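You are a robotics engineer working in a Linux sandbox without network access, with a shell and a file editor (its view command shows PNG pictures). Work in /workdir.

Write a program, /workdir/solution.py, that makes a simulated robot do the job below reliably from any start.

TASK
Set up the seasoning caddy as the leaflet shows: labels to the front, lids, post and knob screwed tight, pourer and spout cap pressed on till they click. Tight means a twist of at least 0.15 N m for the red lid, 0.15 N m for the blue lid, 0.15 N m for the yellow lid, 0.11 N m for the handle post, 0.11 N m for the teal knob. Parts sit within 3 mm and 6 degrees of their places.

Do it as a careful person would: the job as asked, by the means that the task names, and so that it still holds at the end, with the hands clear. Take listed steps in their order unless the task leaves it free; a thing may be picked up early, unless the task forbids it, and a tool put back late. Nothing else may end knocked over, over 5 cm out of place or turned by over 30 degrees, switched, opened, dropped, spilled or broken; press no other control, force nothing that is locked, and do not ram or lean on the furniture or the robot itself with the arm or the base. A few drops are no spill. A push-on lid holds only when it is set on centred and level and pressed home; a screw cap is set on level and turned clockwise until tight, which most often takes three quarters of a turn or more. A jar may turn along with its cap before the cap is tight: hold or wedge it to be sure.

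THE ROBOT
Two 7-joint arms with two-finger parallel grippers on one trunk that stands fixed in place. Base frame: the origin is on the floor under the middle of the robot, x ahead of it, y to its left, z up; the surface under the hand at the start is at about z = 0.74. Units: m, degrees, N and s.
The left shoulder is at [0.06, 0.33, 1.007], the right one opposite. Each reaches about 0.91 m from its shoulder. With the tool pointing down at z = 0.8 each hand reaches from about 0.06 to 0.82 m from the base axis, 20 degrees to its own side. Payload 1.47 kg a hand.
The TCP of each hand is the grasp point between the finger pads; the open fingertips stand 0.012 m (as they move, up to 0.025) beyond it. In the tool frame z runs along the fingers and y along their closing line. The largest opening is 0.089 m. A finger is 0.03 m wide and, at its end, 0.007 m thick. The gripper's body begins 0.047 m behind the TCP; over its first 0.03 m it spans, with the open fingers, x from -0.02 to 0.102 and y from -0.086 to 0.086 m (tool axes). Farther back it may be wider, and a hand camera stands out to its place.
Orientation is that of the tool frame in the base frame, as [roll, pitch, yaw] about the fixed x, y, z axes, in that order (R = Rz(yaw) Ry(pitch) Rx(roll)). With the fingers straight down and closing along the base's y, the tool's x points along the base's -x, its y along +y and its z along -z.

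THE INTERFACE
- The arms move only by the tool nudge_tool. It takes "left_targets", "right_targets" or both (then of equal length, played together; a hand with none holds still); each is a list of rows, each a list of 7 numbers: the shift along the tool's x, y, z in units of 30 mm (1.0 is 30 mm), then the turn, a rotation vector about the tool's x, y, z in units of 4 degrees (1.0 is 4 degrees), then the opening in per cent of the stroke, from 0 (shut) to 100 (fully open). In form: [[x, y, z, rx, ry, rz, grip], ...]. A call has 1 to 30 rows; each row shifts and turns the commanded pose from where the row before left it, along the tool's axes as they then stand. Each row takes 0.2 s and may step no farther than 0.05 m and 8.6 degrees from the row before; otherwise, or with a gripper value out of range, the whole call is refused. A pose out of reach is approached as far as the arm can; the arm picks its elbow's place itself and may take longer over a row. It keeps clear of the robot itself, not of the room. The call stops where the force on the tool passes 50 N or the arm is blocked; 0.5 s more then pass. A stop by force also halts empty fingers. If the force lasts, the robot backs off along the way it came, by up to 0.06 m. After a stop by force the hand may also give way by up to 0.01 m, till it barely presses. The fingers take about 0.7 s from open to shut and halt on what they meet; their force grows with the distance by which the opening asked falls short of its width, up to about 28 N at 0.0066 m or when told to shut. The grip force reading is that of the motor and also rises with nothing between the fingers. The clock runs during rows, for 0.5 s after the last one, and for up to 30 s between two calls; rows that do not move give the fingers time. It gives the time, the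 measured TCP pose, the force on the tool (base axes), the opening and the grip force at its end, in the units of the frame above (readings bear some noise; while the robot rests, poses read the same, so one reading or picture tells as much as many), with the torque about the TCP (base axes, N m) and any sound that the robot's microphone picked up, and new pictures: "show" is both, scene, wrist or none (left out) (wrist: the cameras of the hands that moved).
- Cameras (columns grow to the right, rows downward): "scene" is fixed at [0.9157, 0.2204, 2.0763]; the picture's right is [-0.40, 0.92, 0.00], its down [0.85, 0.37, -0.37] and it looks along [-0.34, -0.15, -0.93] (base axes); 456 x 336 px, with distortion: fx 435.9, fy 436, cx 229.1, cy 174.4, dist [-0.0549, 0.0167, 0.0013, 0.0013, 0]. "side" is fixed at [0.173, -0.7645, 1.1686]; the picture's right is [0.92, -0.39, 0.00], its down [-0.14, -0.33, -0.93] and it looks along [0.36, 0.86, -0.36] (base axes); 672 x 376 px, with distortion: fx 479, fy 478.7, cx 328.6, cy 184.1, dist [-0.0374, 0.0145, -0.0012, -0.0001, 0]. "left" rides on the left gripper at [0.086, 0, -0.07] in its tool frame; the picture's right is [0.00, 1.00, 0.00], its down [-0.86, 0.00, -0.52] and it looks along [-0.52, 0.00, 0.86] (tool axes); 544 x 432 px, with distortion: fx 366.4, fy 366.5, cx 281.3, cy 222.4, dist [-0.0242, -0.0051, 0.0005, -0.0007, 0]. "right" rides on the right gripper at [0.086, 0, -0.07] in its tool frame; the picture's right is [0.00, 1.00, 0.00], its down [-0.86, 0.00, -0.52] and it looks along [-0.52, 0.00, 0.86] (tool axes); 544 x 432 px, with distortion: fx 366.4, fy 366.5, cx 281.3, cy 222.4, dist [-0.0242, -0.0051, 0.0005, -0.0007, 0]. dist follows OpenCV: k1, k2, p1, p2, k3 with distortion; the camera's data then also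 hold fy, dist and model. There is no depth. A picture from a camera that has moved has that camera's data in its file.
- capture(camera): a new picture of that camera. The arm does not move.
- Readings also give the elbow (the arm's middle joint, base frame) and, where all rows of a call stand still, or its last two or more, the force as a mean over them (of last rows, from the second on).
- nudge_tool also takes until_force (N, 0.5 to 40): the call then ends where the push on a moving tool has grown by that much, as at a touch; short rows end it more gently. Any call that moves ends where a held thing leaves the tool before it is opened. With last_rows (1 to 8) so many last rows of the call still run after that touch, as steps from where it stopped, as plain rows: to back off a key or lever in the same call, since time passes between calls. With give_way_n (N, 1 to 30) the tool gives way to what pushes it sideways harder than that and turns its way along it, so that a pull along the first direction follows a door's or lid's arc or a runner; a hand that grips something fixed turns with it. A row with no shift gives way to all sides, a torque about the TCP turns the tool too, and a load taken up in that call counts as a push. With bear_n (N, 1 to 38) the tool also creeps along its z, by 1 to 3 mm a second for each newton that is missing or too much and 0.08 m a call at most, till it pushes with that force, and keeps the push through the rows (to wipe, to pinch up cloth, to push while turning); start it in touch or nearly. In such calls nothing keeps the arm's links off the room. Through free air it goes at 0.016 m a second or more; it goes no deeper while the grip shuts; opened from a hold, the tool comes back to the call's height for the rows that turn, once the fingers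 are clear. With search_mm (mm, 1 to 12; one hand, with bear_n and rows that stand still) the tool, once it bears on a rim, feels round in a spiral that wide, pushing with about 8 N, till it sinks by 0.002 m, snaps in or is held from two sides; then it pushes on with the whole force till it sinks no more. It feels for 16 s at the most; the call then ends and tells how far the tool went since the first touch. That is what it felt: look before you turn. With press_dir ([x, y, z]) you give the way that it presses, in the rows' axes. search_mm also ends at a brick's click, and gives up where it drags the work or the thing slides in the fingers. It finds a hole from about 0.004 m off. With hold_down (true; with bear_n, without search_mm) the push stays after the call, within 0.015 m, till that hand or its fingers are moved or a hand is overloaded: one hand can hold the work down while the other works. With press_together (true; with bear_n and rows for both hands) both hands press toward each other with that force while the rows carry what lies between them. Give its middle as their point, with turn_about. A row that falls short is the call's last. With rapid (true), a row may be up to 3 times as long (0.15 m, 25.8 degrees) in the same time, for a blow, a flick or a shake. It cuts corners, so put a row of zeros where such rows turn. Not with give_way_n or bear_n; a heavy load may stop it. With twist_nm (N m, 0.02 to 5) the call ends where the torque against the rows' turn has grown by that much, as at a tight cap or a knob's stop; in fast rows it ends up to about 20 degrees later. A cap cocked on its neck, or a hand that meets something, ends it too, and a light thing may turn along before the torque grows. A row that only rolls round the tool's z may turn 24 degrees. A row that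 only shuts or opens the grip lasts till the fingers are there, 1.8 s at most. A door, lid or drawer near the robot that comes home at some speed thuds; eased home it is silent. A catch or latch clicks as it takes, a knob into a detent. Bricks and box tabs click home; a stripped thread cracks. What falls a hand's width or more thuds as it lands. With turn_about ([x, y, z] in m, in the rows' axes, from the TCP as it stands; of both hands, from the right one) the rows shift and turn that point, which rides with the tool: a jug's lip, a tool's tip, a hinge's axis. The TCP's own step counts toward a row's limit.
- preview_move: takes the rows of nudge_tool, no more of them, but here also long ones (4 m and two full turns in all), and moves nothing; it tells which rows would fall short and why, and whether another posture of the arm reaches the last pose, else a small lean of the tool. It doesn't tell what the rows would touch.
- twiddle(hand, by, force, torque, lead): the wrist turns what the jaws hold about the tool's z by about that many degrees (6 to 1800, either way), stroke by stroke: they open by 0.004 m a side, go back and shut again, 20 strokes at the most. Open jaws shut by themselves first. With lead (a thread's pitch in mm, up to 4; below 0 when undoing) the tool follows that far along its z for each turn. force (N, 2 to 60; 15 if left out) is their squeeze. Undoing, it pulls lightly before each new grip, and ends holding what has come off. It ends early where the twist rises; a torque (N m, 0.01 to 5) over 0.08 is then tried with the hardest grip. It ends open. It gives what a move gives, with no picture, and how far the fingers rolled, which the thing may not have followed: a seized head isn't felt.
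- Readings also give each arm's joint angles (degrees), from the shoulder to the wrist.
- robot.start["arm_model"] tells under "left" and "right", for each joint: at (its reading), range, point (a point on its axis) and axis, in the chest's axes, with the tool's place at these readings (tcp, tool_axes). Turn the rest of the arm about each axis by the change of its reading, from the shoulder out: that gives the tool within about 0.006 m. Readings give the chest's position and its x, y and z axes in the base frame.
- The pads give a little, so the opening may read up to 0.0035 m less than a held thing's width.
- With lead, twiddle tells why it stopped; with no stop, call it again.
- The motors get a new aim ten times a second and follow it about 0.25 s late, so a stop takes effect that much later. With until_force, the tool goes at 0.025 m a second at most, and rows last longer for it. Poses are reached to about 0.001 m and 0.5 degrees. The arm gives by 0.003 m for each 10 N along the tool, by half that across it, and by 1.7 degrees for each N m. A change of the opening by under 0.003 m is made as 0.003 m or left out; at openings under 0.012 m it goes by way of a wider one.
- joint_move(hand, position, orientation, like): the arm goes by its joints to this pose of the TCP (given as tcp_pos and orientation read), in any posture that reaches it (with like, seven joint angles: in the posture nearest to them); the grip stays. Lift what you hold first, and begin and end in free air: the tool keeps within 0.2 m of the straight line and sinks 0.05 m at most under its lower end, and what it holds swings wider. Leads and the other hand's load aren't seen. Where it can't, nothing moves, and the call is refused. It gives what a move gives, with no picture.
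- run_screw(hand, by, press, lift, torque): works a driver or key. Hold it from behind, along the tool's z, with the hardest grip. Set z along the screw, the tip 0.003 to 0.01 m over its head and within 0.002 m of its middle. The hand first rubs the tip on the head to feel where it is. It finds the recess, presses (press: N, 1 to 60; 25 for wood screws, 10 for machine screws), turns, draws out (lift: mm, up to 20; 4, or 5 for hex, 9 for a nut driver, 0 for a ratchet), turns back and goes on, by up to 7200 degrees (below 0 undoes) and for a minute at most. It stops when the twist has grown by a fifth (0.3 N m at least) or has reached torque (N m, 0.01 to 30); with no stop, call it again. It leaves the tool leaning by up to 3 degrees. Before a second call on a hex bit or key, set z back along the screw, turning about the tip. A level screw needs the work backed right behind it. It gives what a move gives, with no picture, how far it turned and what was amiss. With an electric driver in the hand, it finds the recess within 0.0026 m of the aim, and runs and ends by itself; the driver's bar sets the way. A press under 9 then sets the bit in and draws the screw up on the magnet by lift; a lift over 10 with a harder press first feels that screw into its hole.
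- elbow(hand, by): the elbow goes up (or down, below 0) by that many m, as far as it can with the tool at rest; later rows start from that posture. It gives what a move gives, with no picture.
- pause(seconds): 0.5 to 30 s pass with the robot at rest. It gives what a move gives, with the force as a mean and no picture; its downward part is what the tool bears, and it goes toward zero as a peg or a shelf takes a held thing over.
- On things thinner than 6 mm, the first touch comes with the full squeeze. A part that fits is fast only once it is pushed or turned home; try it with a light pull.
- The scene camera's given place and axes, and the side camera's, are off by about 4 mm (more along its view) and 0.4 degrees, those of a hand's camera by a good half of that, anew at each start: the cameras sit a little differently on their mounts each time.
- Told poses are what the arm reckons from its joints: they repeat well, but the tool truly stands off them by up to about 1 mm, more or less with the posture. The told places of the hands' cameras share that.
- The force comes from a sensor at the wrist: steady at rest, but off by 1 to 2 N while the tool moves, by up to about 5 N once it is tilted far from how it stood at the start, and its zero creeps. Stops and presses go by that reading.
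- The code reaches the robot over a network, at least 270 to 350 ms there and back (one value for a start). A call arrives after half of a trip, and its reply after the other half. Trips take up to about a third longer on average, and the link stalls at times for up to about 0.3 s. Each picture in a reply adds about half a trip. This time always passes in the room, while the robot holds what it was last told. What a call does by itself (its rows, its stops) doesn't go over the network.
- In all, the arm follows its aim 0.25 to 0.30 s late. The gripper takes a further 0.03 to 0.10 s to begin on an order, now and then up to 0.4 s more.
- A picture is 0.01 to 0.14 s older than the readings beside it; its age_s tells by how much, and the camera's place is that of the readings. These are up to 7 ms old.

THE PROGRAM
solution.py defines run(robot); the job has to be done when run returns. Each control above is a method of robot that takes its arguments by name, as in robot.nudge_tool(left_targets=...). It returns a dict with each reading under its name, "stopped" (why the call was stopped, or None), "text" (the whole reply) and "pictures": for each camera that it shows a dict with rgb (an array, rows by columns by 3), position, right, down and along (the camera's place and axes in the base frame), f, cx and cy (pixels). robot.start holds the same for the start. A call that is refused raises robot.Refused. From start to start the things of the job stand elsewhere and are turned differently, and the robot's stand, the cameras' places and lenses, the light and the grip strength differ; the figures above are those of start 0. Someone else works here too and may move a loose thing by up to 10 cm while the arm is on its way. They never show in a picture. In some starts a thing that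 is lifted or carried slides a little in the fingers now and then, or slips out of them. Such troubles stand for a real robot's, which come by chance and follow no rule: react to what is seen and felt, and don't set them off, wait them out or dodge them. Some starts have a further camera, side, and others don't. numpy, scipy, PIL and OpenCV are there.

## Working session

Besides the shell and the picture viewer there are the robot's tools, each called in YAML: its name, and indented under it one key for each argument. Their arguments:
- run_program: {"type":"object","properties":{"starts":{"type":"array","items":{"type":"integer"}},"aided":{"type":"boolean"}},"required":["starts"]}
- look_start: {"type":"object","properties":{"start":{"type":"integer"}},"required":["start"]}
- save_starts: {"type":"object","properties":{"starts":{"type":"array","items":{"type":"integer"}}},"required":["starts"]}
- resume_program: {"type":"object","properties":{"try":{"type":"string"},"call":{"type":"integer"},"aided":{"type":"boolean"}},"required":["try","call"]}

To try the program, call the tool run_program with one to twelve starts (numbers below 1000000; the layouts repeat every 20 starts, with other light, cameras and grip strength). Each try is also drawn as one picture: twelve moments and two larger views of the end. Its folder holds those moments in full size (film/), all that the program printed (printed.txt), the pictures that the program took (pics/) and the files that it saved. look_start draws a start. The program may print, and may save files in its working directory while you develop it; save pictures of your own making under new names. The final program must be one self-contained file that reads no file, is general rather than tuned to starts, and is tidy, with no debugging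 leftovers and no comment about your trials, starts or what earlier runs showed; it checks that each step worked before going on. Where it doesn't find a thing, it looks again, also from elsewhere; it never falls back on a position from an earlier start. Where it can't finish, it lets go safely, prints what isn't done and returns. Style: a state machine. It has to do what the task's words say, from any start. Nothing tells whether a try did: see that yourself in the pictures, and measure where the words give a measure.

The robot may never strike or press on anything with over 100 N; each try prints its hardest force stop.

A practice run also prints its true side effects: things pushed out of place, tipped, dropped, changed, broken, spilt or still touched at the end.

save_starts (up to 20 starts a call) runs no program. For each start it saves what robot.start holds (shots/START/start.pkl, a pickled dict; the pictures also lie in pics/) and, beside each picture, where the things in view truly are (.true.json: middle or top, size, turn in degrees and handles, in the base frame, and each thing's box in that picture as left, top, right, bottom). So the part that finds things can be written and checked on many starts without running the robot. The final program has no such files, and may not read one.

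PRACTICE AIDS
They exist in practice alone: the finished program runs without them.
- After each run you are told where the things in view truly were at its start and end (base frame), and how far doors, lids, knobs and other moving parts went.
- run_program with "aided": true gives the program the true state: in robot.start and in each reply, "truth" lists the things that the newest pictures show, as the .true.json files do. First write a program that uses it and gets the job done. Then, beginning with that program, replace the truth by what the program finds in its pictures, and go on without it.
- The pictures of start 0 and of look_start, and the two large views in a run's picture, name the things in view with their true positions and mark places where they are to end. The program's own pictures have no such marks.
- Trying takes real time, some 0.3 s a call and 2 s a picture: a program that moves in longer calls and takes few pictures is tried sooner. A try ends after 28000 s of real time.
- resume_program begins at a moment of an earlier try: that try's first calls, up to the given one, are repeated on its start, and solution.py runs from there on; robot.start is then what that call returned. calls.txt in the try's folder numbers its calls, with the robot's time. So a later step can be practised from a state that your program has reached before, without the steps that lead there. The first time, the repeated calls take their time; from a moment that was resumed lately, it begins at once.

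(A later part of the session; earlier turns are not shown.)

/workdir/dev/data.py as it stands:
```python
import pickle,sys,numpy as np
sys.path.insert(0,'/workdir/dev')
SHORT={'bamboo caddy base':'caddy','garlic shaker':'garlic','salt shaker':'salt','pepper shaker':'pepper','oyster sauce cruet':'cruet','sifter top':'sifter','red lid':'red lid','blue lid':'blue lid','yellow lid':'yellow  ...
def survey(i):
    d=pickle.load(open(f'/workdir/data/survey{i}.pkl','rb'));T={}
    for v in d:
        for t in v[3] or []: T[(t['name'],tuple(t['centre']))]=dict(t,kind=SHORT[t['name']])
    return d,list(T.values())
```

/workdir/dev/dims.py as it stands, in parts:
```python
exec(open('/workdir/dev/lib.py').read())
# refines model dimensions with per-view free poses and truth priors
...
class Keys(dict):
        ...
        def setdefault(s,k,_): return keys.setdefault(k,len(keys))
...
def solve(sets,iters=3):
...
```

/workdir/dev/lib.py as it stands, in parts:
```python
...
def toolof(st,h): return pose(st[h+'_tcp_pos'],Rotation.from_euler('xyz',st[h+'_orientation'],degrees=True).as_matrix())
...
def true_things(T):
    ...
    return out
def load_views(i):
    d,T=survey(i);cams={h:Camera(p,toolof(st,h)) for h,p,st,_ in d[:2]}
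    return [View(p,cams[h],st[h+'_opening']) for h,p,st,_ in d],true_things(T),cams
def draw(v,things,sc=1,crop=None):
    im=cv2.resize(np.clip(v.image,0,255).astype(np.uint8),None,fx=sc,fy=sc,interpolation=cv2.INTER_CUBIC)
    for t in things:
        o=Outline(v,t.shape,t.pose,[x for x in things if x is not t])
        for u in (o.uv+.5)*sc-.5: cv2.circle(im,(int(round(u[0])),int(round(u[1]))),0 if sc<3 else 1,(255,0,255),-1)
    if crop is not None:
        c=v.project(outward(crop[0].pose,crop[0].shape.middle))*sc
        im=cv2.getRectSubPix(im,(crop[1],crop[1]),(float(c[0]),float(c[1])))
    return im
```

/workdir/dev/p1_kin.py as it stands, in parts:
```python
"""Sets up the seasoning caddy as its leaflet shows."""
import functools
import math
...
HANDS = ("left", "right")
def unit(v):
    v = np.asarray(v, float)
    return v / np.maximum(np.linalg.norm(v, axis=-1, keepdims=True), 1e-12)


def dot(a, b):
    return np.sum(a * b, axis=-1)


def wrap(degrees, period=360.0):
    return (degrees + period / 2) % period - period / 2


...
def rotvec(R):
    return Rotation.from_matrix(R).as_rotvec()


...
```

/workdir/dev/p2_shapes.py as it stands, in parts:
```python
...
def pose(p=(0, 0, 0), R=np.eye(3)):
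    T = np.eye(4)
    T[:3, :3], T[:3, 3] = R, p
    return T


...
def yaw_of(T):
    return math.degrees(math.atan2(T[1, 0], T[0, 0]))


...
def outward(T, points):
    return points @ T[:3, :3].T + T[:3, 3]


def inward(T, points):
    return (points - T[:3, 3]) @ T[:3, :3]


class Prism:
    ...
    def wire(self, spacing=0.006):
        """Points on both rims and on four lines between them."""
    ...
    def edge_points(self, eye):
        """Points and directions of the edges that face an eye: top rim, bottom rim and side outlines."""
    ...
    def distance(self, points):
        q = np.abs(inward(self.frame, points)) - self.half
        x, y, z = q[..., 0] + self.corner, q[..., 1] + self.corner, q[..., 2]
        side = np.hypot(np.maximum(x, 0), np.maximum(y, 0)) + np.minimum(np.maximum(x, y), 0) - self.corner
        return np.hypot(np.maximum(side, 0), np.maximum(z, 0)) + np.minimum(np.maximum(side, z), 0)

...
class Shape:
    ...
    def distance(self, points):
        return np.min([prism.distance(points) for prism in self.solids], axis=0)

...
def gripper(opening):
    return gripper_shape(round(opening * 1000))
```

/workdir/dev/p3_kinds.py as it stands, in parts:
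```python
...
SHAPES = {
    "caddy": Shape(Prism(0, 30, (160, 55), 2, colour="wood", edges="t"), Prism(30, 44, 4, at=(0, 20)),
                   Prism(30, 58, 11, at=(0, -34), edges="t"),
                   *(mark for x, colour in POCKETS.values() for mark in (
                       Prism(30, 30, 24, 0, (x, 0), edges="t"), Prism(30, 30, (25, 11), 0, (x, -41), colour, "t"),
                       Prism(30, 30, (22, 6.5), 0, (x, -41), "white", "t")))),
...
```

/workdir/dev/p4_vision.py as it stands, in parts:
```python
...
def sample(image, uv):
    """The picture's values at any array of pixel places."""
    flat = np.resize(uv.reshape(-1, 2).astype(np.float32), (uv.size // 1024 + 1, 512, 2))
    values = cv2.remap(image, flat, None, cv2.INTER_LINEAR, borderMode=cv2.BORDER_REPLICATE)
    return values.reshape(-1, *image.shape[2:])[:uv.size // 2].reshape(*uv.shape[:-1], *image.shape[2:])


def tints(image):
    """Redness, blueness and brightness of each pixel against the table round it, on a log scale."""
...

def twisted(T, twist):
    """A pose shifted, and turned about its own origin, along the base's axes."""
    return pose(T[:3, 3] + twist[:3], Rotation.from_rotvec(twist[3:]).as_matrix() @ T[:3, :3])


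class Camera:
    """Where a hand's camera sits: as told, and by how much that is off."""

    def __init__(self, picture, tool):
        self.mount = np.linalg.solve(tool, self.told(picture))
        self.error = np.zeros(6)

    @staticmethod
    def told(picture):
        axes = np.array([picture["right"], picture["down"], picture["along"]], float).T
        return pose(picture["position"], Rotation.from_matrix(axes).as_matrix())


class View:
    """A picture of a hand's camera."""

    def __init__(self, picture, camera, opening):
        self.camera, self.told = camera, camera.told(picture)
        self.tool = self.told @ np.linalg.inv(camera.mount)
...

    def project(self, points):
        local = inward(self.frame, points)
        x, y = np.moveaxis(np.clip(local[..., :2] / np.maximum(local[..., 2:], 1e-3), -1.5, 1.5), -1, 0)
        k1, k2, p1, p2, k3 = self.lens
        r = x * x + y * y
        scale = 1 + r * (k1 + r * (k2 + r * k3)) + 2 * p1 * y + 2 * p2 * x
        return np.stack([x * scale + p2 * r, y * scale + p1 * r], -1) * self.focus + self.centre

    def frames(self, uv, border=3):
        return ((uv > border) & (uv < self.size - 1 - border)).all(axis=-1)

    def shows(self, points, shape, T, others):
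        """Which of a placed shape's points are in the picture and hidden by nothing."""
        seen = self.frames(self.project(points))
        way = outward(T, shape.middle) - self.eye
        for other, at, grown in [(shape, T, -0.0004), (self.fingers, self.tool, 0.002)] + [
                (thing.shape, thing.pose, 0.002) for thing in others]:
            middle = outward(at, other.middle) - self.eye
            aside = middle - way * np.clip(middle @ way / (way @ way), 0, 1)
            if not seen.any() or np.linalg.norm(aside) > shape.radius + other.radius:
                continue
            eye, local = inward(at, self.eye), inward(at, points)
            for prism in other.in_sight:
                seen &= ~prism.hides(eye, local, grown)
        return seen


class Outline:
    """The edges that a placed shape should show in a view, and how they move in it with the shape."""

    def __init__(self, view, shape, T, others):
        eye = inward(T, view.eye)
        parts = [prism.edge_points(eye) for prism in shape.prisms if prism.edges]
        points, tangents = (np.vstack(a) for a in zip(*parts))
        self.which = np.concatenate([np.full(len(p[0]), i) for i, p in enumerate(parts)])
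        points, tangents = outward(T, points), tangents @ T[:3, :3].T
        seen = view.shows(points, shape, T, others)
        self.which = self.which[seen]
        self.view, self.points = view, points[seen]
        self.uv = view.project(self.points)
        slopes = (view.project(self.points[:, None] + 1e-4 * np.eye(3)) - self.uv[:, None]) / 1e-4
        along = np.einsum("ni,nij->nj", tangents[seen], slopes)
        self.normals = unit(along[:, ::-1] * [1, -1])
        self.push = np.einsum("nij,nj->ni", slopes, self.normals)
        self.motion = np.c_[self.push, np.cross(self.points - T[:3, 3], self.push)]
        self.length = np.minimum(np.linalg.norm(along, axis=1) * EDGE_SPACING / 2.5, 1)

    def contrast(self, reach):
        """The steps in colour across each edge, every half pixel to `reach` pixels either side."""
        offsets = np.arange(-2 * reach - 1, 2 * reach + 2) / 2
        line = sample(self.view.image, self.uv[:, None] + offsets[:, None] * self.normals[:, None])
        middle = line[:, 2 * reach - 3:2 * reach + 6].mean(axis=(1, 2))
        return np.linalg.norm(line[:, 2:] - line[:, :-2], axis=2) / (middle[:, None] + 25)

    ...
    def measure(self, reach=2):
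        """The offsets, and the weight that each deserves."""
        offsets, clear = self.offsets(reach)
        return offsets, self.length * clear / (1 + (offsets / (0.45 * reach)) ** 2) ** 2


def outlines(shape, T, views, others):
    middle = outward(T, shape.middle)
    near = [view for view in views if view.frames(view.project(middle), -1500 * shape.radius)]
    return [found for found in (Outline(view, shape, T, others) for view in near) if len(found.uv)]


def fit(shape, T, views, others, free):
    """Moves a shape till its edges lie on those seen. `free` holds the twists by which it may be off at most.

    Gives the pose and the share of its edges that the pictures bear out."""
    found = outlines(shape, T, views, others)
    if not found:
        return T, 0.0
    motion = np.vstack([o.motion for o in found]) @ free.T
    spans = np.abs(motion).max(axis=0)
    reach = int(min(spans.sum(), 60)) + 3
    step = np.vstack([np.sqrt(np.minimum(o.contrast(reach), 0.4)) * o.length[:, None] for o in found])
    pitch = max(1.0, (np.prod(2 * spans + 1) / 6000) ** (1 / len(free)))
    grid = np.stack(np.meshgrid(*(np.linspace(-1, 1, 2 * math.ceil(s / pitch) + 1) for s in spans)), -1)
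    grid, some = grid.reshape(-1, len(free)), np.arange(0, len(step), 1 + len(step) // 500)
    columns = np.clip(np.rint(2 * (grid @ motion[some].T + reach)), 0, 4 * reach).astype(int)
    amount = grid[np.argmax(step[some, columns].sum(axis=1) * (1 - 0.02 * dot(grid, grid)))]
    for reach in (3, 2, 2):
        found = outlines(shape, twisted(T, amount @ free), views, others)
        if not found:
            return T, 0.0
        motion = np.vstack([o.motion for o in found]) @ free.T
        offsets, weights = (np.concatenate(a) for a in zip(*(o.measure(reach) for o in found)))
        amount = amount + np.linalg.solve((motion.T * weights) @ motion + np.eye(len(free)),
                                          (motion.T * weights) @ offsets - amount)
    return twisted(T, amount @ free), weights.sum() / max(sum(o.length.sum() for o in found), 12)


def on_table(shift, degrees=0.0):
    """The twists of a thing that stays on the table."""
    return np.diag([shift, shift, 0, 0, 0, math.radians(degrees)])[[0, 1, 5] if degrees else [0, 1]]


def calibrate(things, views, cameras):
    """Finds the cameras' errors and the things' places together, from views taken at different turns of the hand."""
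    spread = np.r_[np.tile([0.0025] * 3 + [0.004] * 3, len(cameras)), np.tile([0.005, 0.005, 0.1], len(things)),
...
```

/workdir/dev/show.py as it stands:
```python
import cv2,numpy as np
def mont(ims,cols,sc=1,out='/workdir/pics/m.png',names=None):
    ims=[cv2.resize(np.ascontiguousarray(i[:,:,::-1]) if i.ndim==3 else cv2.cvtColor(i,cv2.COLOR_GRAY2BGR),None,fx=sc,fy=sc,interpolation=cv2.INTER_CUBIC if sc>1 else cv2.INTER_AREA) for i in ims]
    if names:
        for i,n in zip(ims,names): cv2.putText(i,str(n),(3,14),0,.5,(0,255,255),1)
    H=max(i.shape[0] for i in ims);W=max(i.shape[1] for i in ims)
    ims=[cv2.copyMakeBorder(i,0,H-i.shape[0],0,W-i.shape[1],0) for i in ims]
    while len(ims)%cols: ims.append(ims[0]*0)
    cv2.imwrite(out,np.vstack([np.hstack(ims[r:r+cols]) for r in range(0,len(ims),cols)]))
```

```bash
cd /workdir; python3 - <<'EOF'
s=open('dev/p4_vision.py').read()
a=s.index('def twisted');b=s.index('    def project(self')
s=s[:a]+'''def twisted(T, twist):
    """A pose shifted, and turned about its own origin, along the base's axes."""
    return pose(T[:3, 3] + twist[:3], Rotation.from_rotvec(twist[3:]).as_matrix() @ T[:3, :3])


class View:
    """A picture of a hand's camera, with the tool's pose and the camera's mount on the tool."""

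    def __init__(self, picture, hand, tool, opening, mount):
        self.hand, self.tool, self.opening = hand, tool, opening
        self.focus = np.array([picture["f"], picture.get("fy", picture["f"])])
        self.centre = np.array([picture["cx"], picture["cy"]])
        self.lens = picture.get("dist", np.zeros(5))
        self.image = cv2.GaussianBlur(picture["rgb"].astype(np.float32), (0, 0), 0.7)
        self.size = np.array(self.image.shape[1::-1])
        self.tint = tints(self.image)
        self.mount_at(mount)

    def mount_at(self, mount):
        self.mount, self.frame = mount, self.tool @ mount
        self.eye = self.frame[:3, 3]

'''+s[b:]
s=s.replace("(self.fingers, self.tool, 0.002)","(gripper(self.opening), self.tool, 0.002)")
a=s.index('class Outline');b=s.index('        self.uv = view.project')
s=s[:a]+'''class Outline:
    """Edges that a body at T should show in a view, and how they move in it with the body."""

    def __init__(self, view, T, points, tangents):
        self.view, self.points = view, outward(T, points)
'''+s[b:]
s=s.replace("tangents[seen], slopes","tangents @ T[:3, :3].T, slopes")
a=s.index('def outlines')
s=s[:a]+'''def outlines(shape, T, views, others):
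    found = []
    for view in views:
        if view.frames(view.project(outward(T, shape.middle)), -1500 * shape.radius):
            eye = inward(T, view.eye)
            points, tangents = (np.vstack(a) for a in zip(*(p.edge_points(eye) for p in shape.prisms if p.edges)))
            seen = view.shows(outward(T, points), shape, T, others)
            if seen.any():
                found.append(Outline(view, T, points[seen], tangents[seen]))
    return found


def fit(outlines_at, T, free):
    """Moves a body till its edges lie on those seen. `free` holds the twists by which it may be off at most.

    Gives the pose and the share of its edges that the pictures bear out."""
    found = outlines_at(T)
    if not found:
        return T, 0.0
    motion = np.vstack([o.motion for o in found]) @ free.T
    spans = np.abs(motion).max(axis=0)
    reach = int(min(spans.sum(), 60)) + 3
    step = np.vstack([np.sqrt(np.minimum(o.contrast(reach), 0.4)) * o.length[:, None] for o in found])
    pitch = max(1.0, (np.prod(2 * spans[spans > 3] + 1) / 6000) ** (1 / max(np.sum(spans > 3), 1)))
    grid = np.stack(np.meshgrid(*(np.linspace(-1, 1, 2 * math.ceil(s / pitch) + 1) if s > 3 else 0.0
                                  for s in spans)), -1)
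    grid, some = grid.reshape(-1, len(free)), np.arange(0, len(step), 1 + len(step) // 500)
    columns = np.clip(np.rint(2 * (grid @ motion[some].T + reach)), 0, 4 * reach).astype(int)
    amount = grid[np.argmax(step[some, columns].sum(axis=1) * (1 - 0.02 * dot(grid, grid)))]
    for reach in (4, 3, 2, 2):
        found = outlines_at(twisted(T, amount @ free))
        if not found:
            return T, 0.0
        motion = np.vstack([o.motion for o in found]) @ free.T
        offsets, weights = (np.concatenate(a) for a in zip(*(o.measure(reach) for o in found)))
        amount = amount + np.linalg.solve((motion.T * weights) @ motion + np.eye(len(free)),
                                          (motion.T * weights) @ offsets - amount)
    return twisted(T, amount @ free), weights.sum() / max(sum(o.length.sum() for o in found), 12)


def on_table(shift, degrees=0.0):
    """The twists of a thing that stays on the table."""
    return np.diag([shift, shift, 0, 0, 0, math.radians(degrees)])[[0, 1, 5] if degrees else [0, 1]]


# Straight pieces of a wide open finger's outline as the camera sees it, in mm along the tool's axes.
FINGER_OUTLINE = np.array([[(12.0, 44.4, 12.2), (-8.0, 44.4, 12.2)], [(-12.5, 44.4, 7.0), (-12.5, 44.4, -9.0)],
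                           [(15.0, 48.0, 13.5), (15.0, 51.5, 13.5)], [(15.0, 52.7, 11.0), (15.0, 52.7, -1.0)],
                           [(15.0, 53.8, -7.0), (15.0, 53.8, -16.0)]])


def true_mount(views):
    """The camera's place on the tool, from where it sees the open fingers in these views."""
    view = copy.copy(views[0])
    view.image, view.tool = np.mean([v.image for v in views], axis=0), pose()
    view.mount_at(view.mount)
    ends = np.vstack([FINGER_OUTLINE, FINGER_OUTLINE * [1, -1, 1]]) / 1000
    points = np.linspace(ends[:, 0], ends[:, 1], 10).reshape(-1, 3)
    tangents = np.tile(unit(ends[:, 1] - ends[:, 0]), (10, 1))
    free = np.diag([0.008, 0.006, 0.008, 0.004, 0.004, 0.004])
    seen_at, support = fit(lambda T: [Outline(view, T, points, tangents)], pose(), free)
    return np.linalg.solve(seen_at, view.mount) if support > 0.5 else view.mount
'''
open('dev/p4_vision.py','w').write(s)
s=open('dev/lib.py').read()
a=s.index('def load_views');b=s.index('def draw')
s=s[:a]+'''NOM=pose([.086,0,-.07],Rotation.from_matrix(np.array([[0,1,0],[-.857,0,-.516],[-.516,0,.857]]).T).as_matrix())
def told(p): return pose(p['position'],Rotation.from_matrix(np.array([p['right'],p['down'],p['along']]).T).as_matrix())
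def load_views(i,cam=False,cal=True):
    d,T=survey(i)
    V=[View(p,h,told(p)@np.linalg.inv(NOM) if cam else toolof(st,h),st[h+'_opening'],NOM) for h,p,st,_ in d]
    for h in HANDS*cal:
        m=true_mount([v for v in V if v.hand==h])
        for v in V:
            if v.hand==h: v.mount_at(m)
    return V,true_things(T)
def fit_thing(t,V,TH,free,T=None):
    oth=[x for x in TH if x is not t]
    return fit(lambda T:outlines(t.shape,T,V,oth),t.pose if T is None else T,free)
'''+s[b:]
s=s.replace("""        o=Outline(v,t.shape,t.pose,[x for x in things if x is not t])
        for u in (o.uv+.5)*sc-.5:""","""      for o in outlines(t.shape,t.pose,[v],[x for x in things if x is not t]):
        for u in (o.uv+.5)*sc-.5:""")
open('dev/lib.py','w').write(s)
EOF
sed -i 's/^import functools$/import copy\nimport functools/' dev/p1_kin.py
cat > dev/fingers.py <<'EOF'
exec(open('/workdir/dev/lib.py').read())
views=[]
for s in range(20):
    V,TH=load_views(s,cal=False)
    for h in HANDS:
        L=[v for v in V if v.hand==h];v=copy.copy(L[0]);v.image=np.mean([x.image for x in L],0);v.tool=pose();v.mount_at(NOM);v.tint=None;views.append(v)
F=FINGER_OUTLINE.copy();AX=[2,0,2,1,1]
for it in range(6):
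    ends=np.vstack([F,F*[1,-1,1]])/1000;points=np.linspace(ends[:,0],ends[:,1],10).reshape(-1,3);tang=np.tile(unit(ends[:,1]-ends[:,0]),(10,1))
    seg=np.tile(np.arange(10),10);u=np.repeat(np.linspace(0,1,10),10)
    H=np.eye(10)*1e2;g=np.zeros(10);E=[];sup=[];rms=[]
    for v in views:
        T,s=fit(lambda T:[Outline(v,T,points,tang)],pose(),np.diag([.008,.006,.008,.004,.004,.004]))
        o=Outline(v,T,points,tang);off,w=o.measure(2);J=np.zeros((100,10))
        for i in range(100):
            k=seg[i]%5;d=o.push[i,AX[k]]*(-1 if AX[k]==1 and seg[i]>=5 else 1);J[i,2*k]=d*(1-u[i]);J[i,2*k+1]=d*u[i]
        M=o.motion;P=np.diag(np.array([.002,.0015,.003,.004,.004,.004])**-2.)/16;e=np.r_[T[:3,3],rotvec(T[:3,:3])]
        A=(M.T*w)@M+P;B=(M.T*w)@J;X=np.linalg.solve(A,B);H+=(J.T*w)@J-B.T@X;g+=(J.T*w)@off-X.T@((M.T*w)@off-P@e)
        E.append(e*[1e3,1e3,1e3,57,57,57]);sup.append(s);rms.append(np.sqrt(np.mean(off**2)))
    d=np.linalg.solve(H,g)*1000
    for k in range(5): F[k,:,AX[k]]+=d[2*k:2*k+2]
    print(np.mean(E,0),np.std(E,0),min(sup),np.mean(rms),max(rms))
print(F.round(2).tolist())
EOF
python3 dev/fingers.py
```

```text
[-0.68  0.25 -1.08  0.01  0.04 -0.01] [1.54 1.28 2.33 0.12 0.07 0.1 ] 0.6137719463793494 0.6167463568074398 0.7237535609513382
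[ 0.08  0.26  0.05  0.01  0.01 -0.01] [1.56 1.3  2.33 0.13 0.09 0.11] 0.7252869582773651 0.248174425867425 0.4959343786670852
[-0.01  0.26  0.07  0.01  0.01 -0.01] [1.57 1.3  2.33 0.13 0.09 0.11] 0.7230505129703674 0.23380195139267063 0.4806132185691627
[-0.14  0.26  0.09  0.01  0.01 -0.01] [1.57 1.3  2.33 0.12 0.09 0.11] 0.7199092300243711 0.2264580432637305 0.47465670234345597
[-0.17  0.26  0.06  0.01  0.01 -0.01] [1.57 1.3  2.33 0.13 0.09 0.11] 0.7272384373074199 0.22554312677226954 0.4721122752268088
[-0.15  0.26  0.08  0.01  0.01 -0.01] [1.57 1.3  2.33 0.13 0.09 0.11] 0.7258639212911179 0.22547052524278072 0.45865928883176965
[[[12.0, 44.4, 11.15], [-8.0, 44.4, 11.12]], [[-13.85, 44.4, 7.0], [-13.91, 44.4, -9.0]], [[15.0, 48.0, 11.73], [15.0, 51.5, 11.73]], [[15.0, 52.42, 11.0], [15.0, 52.48, -1.0]], [[15.0, 53.37, -7.0], [15.0, 53.41, -16.0]]]
```

```bash
cd /workdir; python3 - <<'EOF'
s=open('dev/p4_vision.py').read()
a=s.index('FINGER_OUTLINE = ');b=s.index('def true_mount')
s=s[:a]+'''FINGER_OUTLINE = np.array([[(12.0, 44.4, 11.15), (-8.0, 44.4, 11.15)], [(-13.9, 44.4, 7.0), (-13.9, 44.4, -9.0)],
                           [(15.0, 48.0, 11.75), (15.0, 51.5, 11.75)], [(15.0, 52.45, 11.0), (15.0, 52.45, -1.0)],
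                           [(15.0, 53.4, -7.0), (15.0, 53.4, -16.0)]])


'''+s[b:]
open('dev/p4_vision.py','w').write(s)
EOF
cat > /tmp/c.py <<'EOF'
exec(open('/workdir/dev/lib.py').read())
for cam in (False,True):
  E={};PV=[]
  for s in range(12):
    V,TH=load_views(s,cam);tr=[t.pose.copy() for t in TH]
    for t,T in zip(TH,tr):
        P,sup=fit_thing(t,V,TH,on_table(.005,8));E.setdefault(t.kind,[]).append([*(P[:2,3]-T[:2,3])*1e3,wrap(yaw_of(P)-yaw_of(T)),sup])
    for k,v in enumerate(V):
        e=[]
        for t,T in zip(TH,tr):
            if t.kind in('caddy','red lid','blue lid','yellow lid','sifter','pourer','cap'):
                P,sup=fit_thing(t,[v],TH,on_table(.006))
                if sup>.5: e.append((P[:2,3]-T[:2,3])*1e3)
        if len(e)>2: PV.append([s,k,*np.median(e,0),*np.std(e,0)])
  for k,v in E.items(): v=np.array(v);print(k,v.mean(0),v.std(0),abs(v[:,:3]).max(0),v[:,3].min().round(2))
  PV=np.array(PV);print('per view',PV[:,2:].mean(0),PV[:,2:4].std(0))
  for k in range(13): print(k,PV[PV[:,1]==k][:,2:4].mean(0),PV[PV[:,1]==k][:,2:4].std(0),end=' | ') if (PV[:,1]==k).sum()>3 else 0
  print()
EOF
python3 /tmp/c.py
```

```text
caddy [ 0.78  0.09 -0.02  0.38] [0.83 0.66 0.27 0.03] [2.39 1.2  0.48] 0.34
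garlic [0.62 0.34 0.47 0.32] [0.84 0.8  1.34 0.03] [2.39 2.23 3.11] 0.27
sifter [ 0.71 -0.23  0.02  0.35] [1.32 0.78 0.64 0.07] [3.68 1.75 1.35] 0.23
salt [ 0.47  0.11 -0.12  0.33] [1.02 0.85 0.62 0.04] [2.11 1.72 1.5 ] 0.24
pepper [ 0.93 -0.09 -0.12  0.33] [0.73 0.58 1.8  0.04] [2.09 1.4  3.81] 0.28
cruet [0.32 0.73 0.14 0.33] [0.95 0.62 2.21 0.03] [2.38 1.63 4.07] 0.29
spoon [0.33 0.59 0.78 0.41] [1.17 1.64 3.13 0.08] [2.82 3.09 5.09] 0.23
block [-0.02  0.65  0.07  0.34] [1.34 0.84 0.54 0.07] [2.7  2.51 1.02] 0.22
red lid [ 1.27 -0.05 -0.5   0.37] [1.21 0.57 1.79 0.06] [3.32 1.2  3.68] 0.29
blue lid [ 1.14  0.18 -0.42  0.39] [1.06 0.74 1.32 0.07] [2.59 1.65 3.21] 0.28
yellow lid [1.44 0.27 0.09 0.38] [0.85 0.78 1.13 0.06] [3.21 1.7  2.02] 0.27
pourer [ 1.57  0.13 -0.12  0.33] [1.67 0.72 1.18 0.06] [5.1  1.23 2.61] 0.19
cap [ 1.25 -0.03 -0.75  0.35] [1.71 1.06 1.04 0.06] [5.32 1.81 2.48] 0.22
post [-0.52  0.1   0.34  0.35] [1.7  0.69 3.71 0.1 ] [ 5.38  1.42 11.58] 0.23
knob [-0.46  0.07 -0.16  0.33] [0.74 0.55 0.62 0.05] [1.79 0.87 1.3 ] 0.23
per view [0.82 0.04 0.6  0.66] [1.76 1.49]
0 [-1.67 -0.01] [0.89 0.64] | 1 [-1.81 -1.03] [1.23 0.77] | 2 [2.41 0.11] [1.4  0.81] | 3 [2.2  0.29] [1.35 1.18] | 4 [-0.31  1.4 ] [0.98 0.86] | 5 [ 1.55 -1.96] [1.48 1.31] | 7 [ 0.27 -1.24] [0.68 0.92] | 9 [1.33 0.48] [1.1  0.93] | 10 [1.89 0.02] [1.24 0.87] | 11 [1.47 1.3 ] [1.07 1.24] | 12 [0.17 1.46] [0.92 1.  ] | 
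caddy [ 0.29 -0.01  0.07  0.42] [0.87 0.53 0.3  0.04] [1.64 0.85 0.6 ] 0.34
garlic [-0.06 -0.3  -0.05  0.37] [1.13 0.48 1.16 0.04] [1.91 1.28 2.39] 0.29
sifter [-0.01 -0.54 -0.11  0.4 ] [1.23 0.99 0.72 0.06] [2.71 3.49 1.56] 0.29
salt [-0.17 -0.51  0.19  0.37] [1.11 0.75 1.01 0.05] [1.89 1.34 2.37] 0.3
pepper [ 0.14 -0.51  0.28  0.38] [0.93 0.7  1.44 0.05] [2.21 1.64 2.38] 0.3
cruet [-0.15  0.34 -0.35  0.32] [1.15 0.56 2.78 0.02] [2.26 1.24 5.13] 0.29
spoon [0.24 0.19 0.05 0.48] [1.05 1.43 3.52 0.07] [1.73 2.3  6.35] 0.35
block [-0.52 -0.09 -0.08  0.38] [1.56 1.09 0.61 0.06] [3.74 1.6  1.56] 0.32
red lid [ 0.83 -0.24 -0.06  0.41] [1.09 1.04 1.08 0.08] [2.22 1.98 2.58] 0.29
blue lid [ 0.31 -0.02  0.11  0.47] [1.15 0.88 1.88 0.07] [2.41 1.72 4.18] 0.39
yellow lid [ 0.4  -0.    0.67  0.45] [1.24 0.84 0.69 0.06] [3.41 1.43 2.13] 0.38
pourer [ 1.12 -0.52  0.02  0.37] [1.16 0.74 0.76 0.07] [3.57 1.65 1.6 ] 0.23
cap [ 0.65 -0.31 -0.24  0.39] [1.19 1.1  1.73 0.07] [2.96 1.9  3.27] 0.27
post [ 0.1  -0.41 -0.33  0.42] [1.02 0.87 3.42 0.1 ] [2.07 1.8  6.69] 0.23
knob [-0.48 -0.76 -0.17  0.36] [1.11 0.94 0.63 0.04] [2.78 2.24 1.68] 0.3
per view [ 0.3  -0.3   0.58  0.64] [1.44 1.26]
0 [-0.87 -0.34] [0.85 1.09] | 1 [-0.61 -1.4 ] [1.41 0.79] | 2 [ 1.07 -0.04] [1.34 1.18] | 3 [ 1.29 -0.06] [1.38 1.46] | 4 [-0.38 -0.04] [1.07 0.83] | 5 [ 1.35 -1.4 ] [1.21 1.66] | 7 [-0.  -0.4] [1.12 1.14] | 9 [0.19 0.29] [1.45 0.89] | 10 [ 0.13 -0.29] [1.1  0.71] | 11 [0.53 0.41] [1.46 0.97] | 12 [-0.19  0.1 ] [1.22 0.93] | 
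```

```bash
cd /workdir
cat > /tmp/c.py <<'EOF'
exec(open('/workdir/dev/lib.py').read())
M=[]
for s in range(20):
    d,_=survey(s);M+=[np.linalg.solve(toolof(st,h),told(p)) for h,p,st,_ in d]
M=np.mean(M,0);print(M.round(5).tolist(),np.degrees(np.arctan2(-M[0,2],M[2,2])))
EOF
python3 /tmp/c.py
sed -i 's/\[-.857,0,-.516\],\[-.516,0,.857\]/[-.8557,0,-.5175],[-.5175,0,.8557]/' dev/lib.py
cat > /tmp/c.py <<'EOF'
exec(open('/workdir/dev/lib.py').read())
S={}
for s in range(20):
    V,TH=load_views(s)
    for t in TH: t.pose=fit_thing(t,V,TH,on_table(.005,8))[0]
    for t in TH:
        pts,nrm,col=t.shape.paint
        for v in V:
            P,sup=fit_thing(t,[v],TH,on_table(.004))
            if sup<.25: continue
            w=outward(P,pts);cs=dot(nrm@P[:3,:3].T,unit(v.eye-w));ok=(cs>.3)&v.shows(w,t.shape,P,[x for x in TH if x is not t])
            f=sample(v.tint,v.project(w))
            for c in set(col):
                for top in (0,1):
                    m=ok&(col==c)&((nrm[:,2]>.5)==top)
                    if m.sum()>3: S.setdefault((str(c),t.kind,top),[]).append(f[m][np.random.randint(m.sum(),size=10)])
    for v in V:
        X,Y=np.meshgrid(np.arange(.36,.56,.013),np.arange(-.35,.45,.013));w=np.stack([X,Y,X*0+.74],-1).reshape(-1,3)
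        class B: middle=np.array([.5,0,.74]);radius=2;in_sight=[]
        ok=v.shows(w,B,pose(),TH)&(np.min([t.shape.distance(inward(t.pose,w)) for t in TH],0)>.005)
        S.setdefault(('table','',1),[]).append(sample(v.tint,v.project(w))[ok][::5])
S={k:np.vstack(v) for k,v in S.items()};pickle.dump(S,open('data/colours.pkl','wb'))
for k,v in sorted(S.items()):
    q=np.percentile(v,[5,50,95],axis=0);print('%-28s'%str(k),len(v),'red',q[:,0],'blue',q[:,1],'light',q[:,2])
EOF
python3 /tmp/c.py
```

```text
[[-0.00029, -0.85578, -0.51733, 0.08572], [1.0, -0.00026, -0.00013, 6e-05], [-2e-05, -0.51733, 0.85578, -0.07018], [0.0, 0.0, 0.0, 1.0]] 31.153584903058608
('black', 'cap', 0)          750 red [-0.05  0.    0.04] blue [-0.04  0.04  0.17] light [-1.85 -1.24 -0.56]
('black', 'cap', 1)          770 red [-0.06 -0.03  0.01] blue [0.04 0.13 0.17] light [-1.48 -1.08 -0.83]
('blue', 'blue lid', 0)      1350 red [-0.27 -0.15 -0.06] blue [0.15 0.28 0.45] light [-1.32 -1.06 -0.78]
('blue', 'blue lid', 1)      1490 red [-0.49 -0.36 -0.21] blue [0.41 0.54 0.61] light [-0.58 -0.47 -0.27]
('blue', 'caddy', 1)         1580 red [-0.27 -0.16 -0.04] blue [0.26 0.4  0.49] light [-0.54 -0.41 -0.25]
('blue', 'salt', 0)          360 red [-0.08 -0.02  0.03] blue [0.   0.07 0.19] light [-0.45 -0.08  0.13]
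('garlic', 'garlic', 0)      1040 red [0.03 0.07 0.41] blue [-0.19 -0.13 -0.04] light [-0.73 -0.3   0.04]
('garlic', 'garlic', 1)      1210 red [-0.01  0.05  0.09] blue [-0.14 -0.09  0.  ] light [-0.3  -0.03  0.19]
('glass', 'garlic', 0)       860 red [-0.09  0.05  0.12] blue [-0.2  -0.1   0.09] light [-0.71 -0.18  0.18]
('glass', 'pepper', 0)       910 red [-0.11 -0.05  0.03] blue [-0.03  0.05  0.12] light [-1.04 -0.37  0.27]
('glass', 'salt', 0)         820 red [-0.11 -0.06 -0.02] blue [0.04 0.1  0.14] light [-0.42  0.01  0.23]
('green', 'caddy', 1)        1210 red [-0.46 -0.33 -0.13] blue [-0.31 -0.27 -0.18] light [-0.68 -0.54 -0.34]
('green', 'cruet', 0)        130 red [-0.2  -0.06  0.08] blue [-0.15 -0.03  0.07] light [-0.97 -0.6   0.21]
('green', 'pourer', 0)       600 red [-0.47 -0.27 -0.08] blue [-0.31 -0.21 -0.07] light [-1.33 -1.03 -0.72]
('green', 'pourer', 1)       1140 red [-0.69 -0.54 -0.25] blue [-0.29 -0.21 -0.04] light [-0.91 -0.7  -0.33]
('pepper', 'pepper', 0)      1010 red [-0.01  0.02  0.1 ] blue [-0.24 -0.03  0.01] light [-0.83 -0.47 -0.2 ]
('pepper', 'pepper', 1)      1320 red [-0.06 -0.01  0.03] blue [-0.01  0.04  0.09] light [-0.62 -0.36 -0.03]
('red', 'caddy', 1)          1390 red [0.53 0.78 0.96] blue [-0.11 -0.    0.08] light [-0.67 -0.51 -0.31]
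('red', 'garlic', 0)         430 red [0.01 0.1  0.4 ] blue [-0.18 -0.11  0.08] light [-0.77 -0.28  0.1 ]
('red', 'red lid', 0)        1100 red [0.37 0.64 0.95] blue [-0.06 -0.    0.06] light [-1.38 -1.09 -0.78]
('red', 'red lid', 1)        1320 red [0.63 0.9  1.13] blue [0.1  0.17 0.22] light [-0.67 -0.5  -0.29]
('salt', 'salt', 0)          1010 red [-0.06 -0.02  0.02] blue [-0.01  0.06  0.15] light [-0.56 -0.11  0.22]
('salt', 'salt', 1)          1110 red [-0.08 -0.05 -0.02] blue [0.06 0.12 0.14] light [-0.11  0.15  0.38]
('sauce', 'cruet', 0)        950 red [0.   0.07 0.15] blue [-0.1  -0.03  0.07] light [-1.13 -0.74 -0.33]
('sauce', 'cruet', 1)        1150 red [-0.03  0.06  0.16] blue [-0.06  0.04  0.12] light [-1.   -0.64 -0.02]
('table', '', 1)             17216 red [-0.03  0.    0.02] blue [-0.03  0.    0.02] light [-0.18  0.01  0.07]
('tan', 'cruet', 0)          670 red [0.02 0.08 0.12] blue [-0.16 -0.11 -0.04] light [-0.77 -0.39 -0.15]
('tan', 'cruet', 1)          820 red [-0.03  0.03  0.08] blue [-0.08 -0.02  0.08] light [-0.67 -0.24  0.06]
('teal', 'knob', 0)          350 red [-0.83 -0.62 -0.23] blue [0.03 0.07 0.12] light [-1.31 -0.61 -0.35]
('teal', 'knob', 1)          950 red [-0.97 -0.82 -0.54] blue [0.12 0.16 0.18] light [-0.33 -0.2  -0.08]
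('teal', 'spoon', 0)         610 red [-0.84 -0.47 -0.06] blue [-0.15  0.04  0.13] light [-1.18 -0.58 -0.22]
('teal', 'spoon', 1)         610 red [-1.   -0.81 -0.22] blue [0.03 0.14 0.17] light [-0.67 -0.29  0.02]
('white', 'caddy', 1)        1890 red [-0.13 -0.04  0.16] blue [-0.08  0.1   0.22] light [0.   0.22 0.37]
('white', 'cruet', 0)        130 red [-0.2  -0.03  0.08] blue [-0.14 -0.01  0.08] light [-0.95 -0.32  0.2 ]
('white', 'garlic', 0)       430 red [-0.01  0.08  0.42] blue [-0.18 -0.08  0.08] light [-0.66 -0.26  0.1 ]
('white', 'pepper', 0)       240 red [-0.02  0.02  0.11] blue [-0.33 -0.03  0.07] light [-0.71 -0.4   0.16]
('white', 'salt', 0)         330 red [-0.08 -0.01  0.04] blue [-0.    0.06  0.22] light [-0.39 -0.01  0.19]
('white', 'sifter', 0)       1830 red [-0.05 -0.01  0.02] blue [-0.01  0.05  0.1 ] light [-0.5  -0.27  0.1 ]
('white', 'sifter', 1)       3720 red [-0.07 -0.04 -0.02] blue [0.08 0.11 0.13] light [-0.36  0.19  0.31]
('wood', 'block', 0)         430 red [0.1  0.19 0.24] blue [-0.37 -0.3  -0.12] light [-1.14 -0.81 -0.49]
('wood', 'block', 1)         890 red [0.1  0.16 0.21] blue [-0.3  -0.24 -0.11] light [-0.45 -0.29 -0.15]
('wood', 'caddy', 0)         490 red [0.07 0.19 0.24] blue [-0.39 -0.28 -0.07] light [-0.98 -0.64 -0.38]
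('wood', 'caddy', 1)         1960 red [0.12 0.17 0.22] blue [-0.31 -0.25 -0.17] light [-0.41 -0.2  -0.04]
('wood', 'post', 0)          360 red [0.17 0.21 0.25] blue [-0.4  -0.34 -0.25] light [-1.   -0.51 -0.25]
('wood', 'post', 1)          670 red [0.1  0.16 0.2 ] blue [-0.3  -0.23 -0.09] light [-0.6  -0.31 -0.12]
('yellow', 'caddy', 1)       1410 red [0.11 0.15 0.17] blue [-0.83 -0.69 -0.41] light [-0.28 -0.19 -0.06]
('yellow', 'pepper', 0)      240 red [-0.    0.03  0.12] blue [-0.37 -0.06  0.02] light [-0.8  -0.47  0.17]
('yellow', 'yellow lid', 0)  1120 red [0.12 0.17 0.22] blue [-0.93 -0.59 -0.28] light [-1.11 -0.89 -0.58]
('yellow', 'yellow lid', 1)  1370 red [0.11 0.14 0.16] blue [-1.08 -0.73 -0.42] light [-0.33 -0.2  -0.03]
```

```bash
cd /workdir; cat > /tmp/c.py <<'EOF'
exec(open('/workdir/dev/lib.py').read())
acc={}
for s in range(20):
    V,TH=load_views(s)
    for t in TH:
        if t.kind in POCKETS:
            for v in V:
                n=-t.pose[:3,1];c=outward(t.pose,np.array([0,-.023,.03]));cs=dot(n,unit(v.eye-c))
                if cs<.42 or not v.shows(outward(t.pose,t.shape.wire[::7]*[1,0,.7]+[0,-.024,0]),t.shape,t.pose,[x for x in TH if x is not t]).all(): continue
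                P,sup=fit_thing(t,[v],TH,on_table(.004,3))
                X,Z=np.meshgrid(np.arange(-30,30,.2)/1e3,np.arange(90,-5,-.2)/1e3)
                im=sample(v.image,v.project(outward(P,np.stack([X,X*0-.023,Z],-1))))
                acc.setdefault(t.kind,[]).append(im/np.mean(v.image[:280])*150)
ims=[]
for k,v in acc.items():
    im=np.clip(np.mean(v,0)*1.3,0,255).astype(np.uint8);print(k,len(v))
    for z in range(0,90,10): im[int((90-z)/.2),::6]=(255,0,255)
    for x in range(-20,30,10): im[::6,int((x+30)/.2)]=(255,0,255)
    ims.append(im)
mont(ims,4,1.2)
EOF
python3 /tmp/c.py
```

```text
garlic 19
pepper 11
salt 8
cruet 5
```

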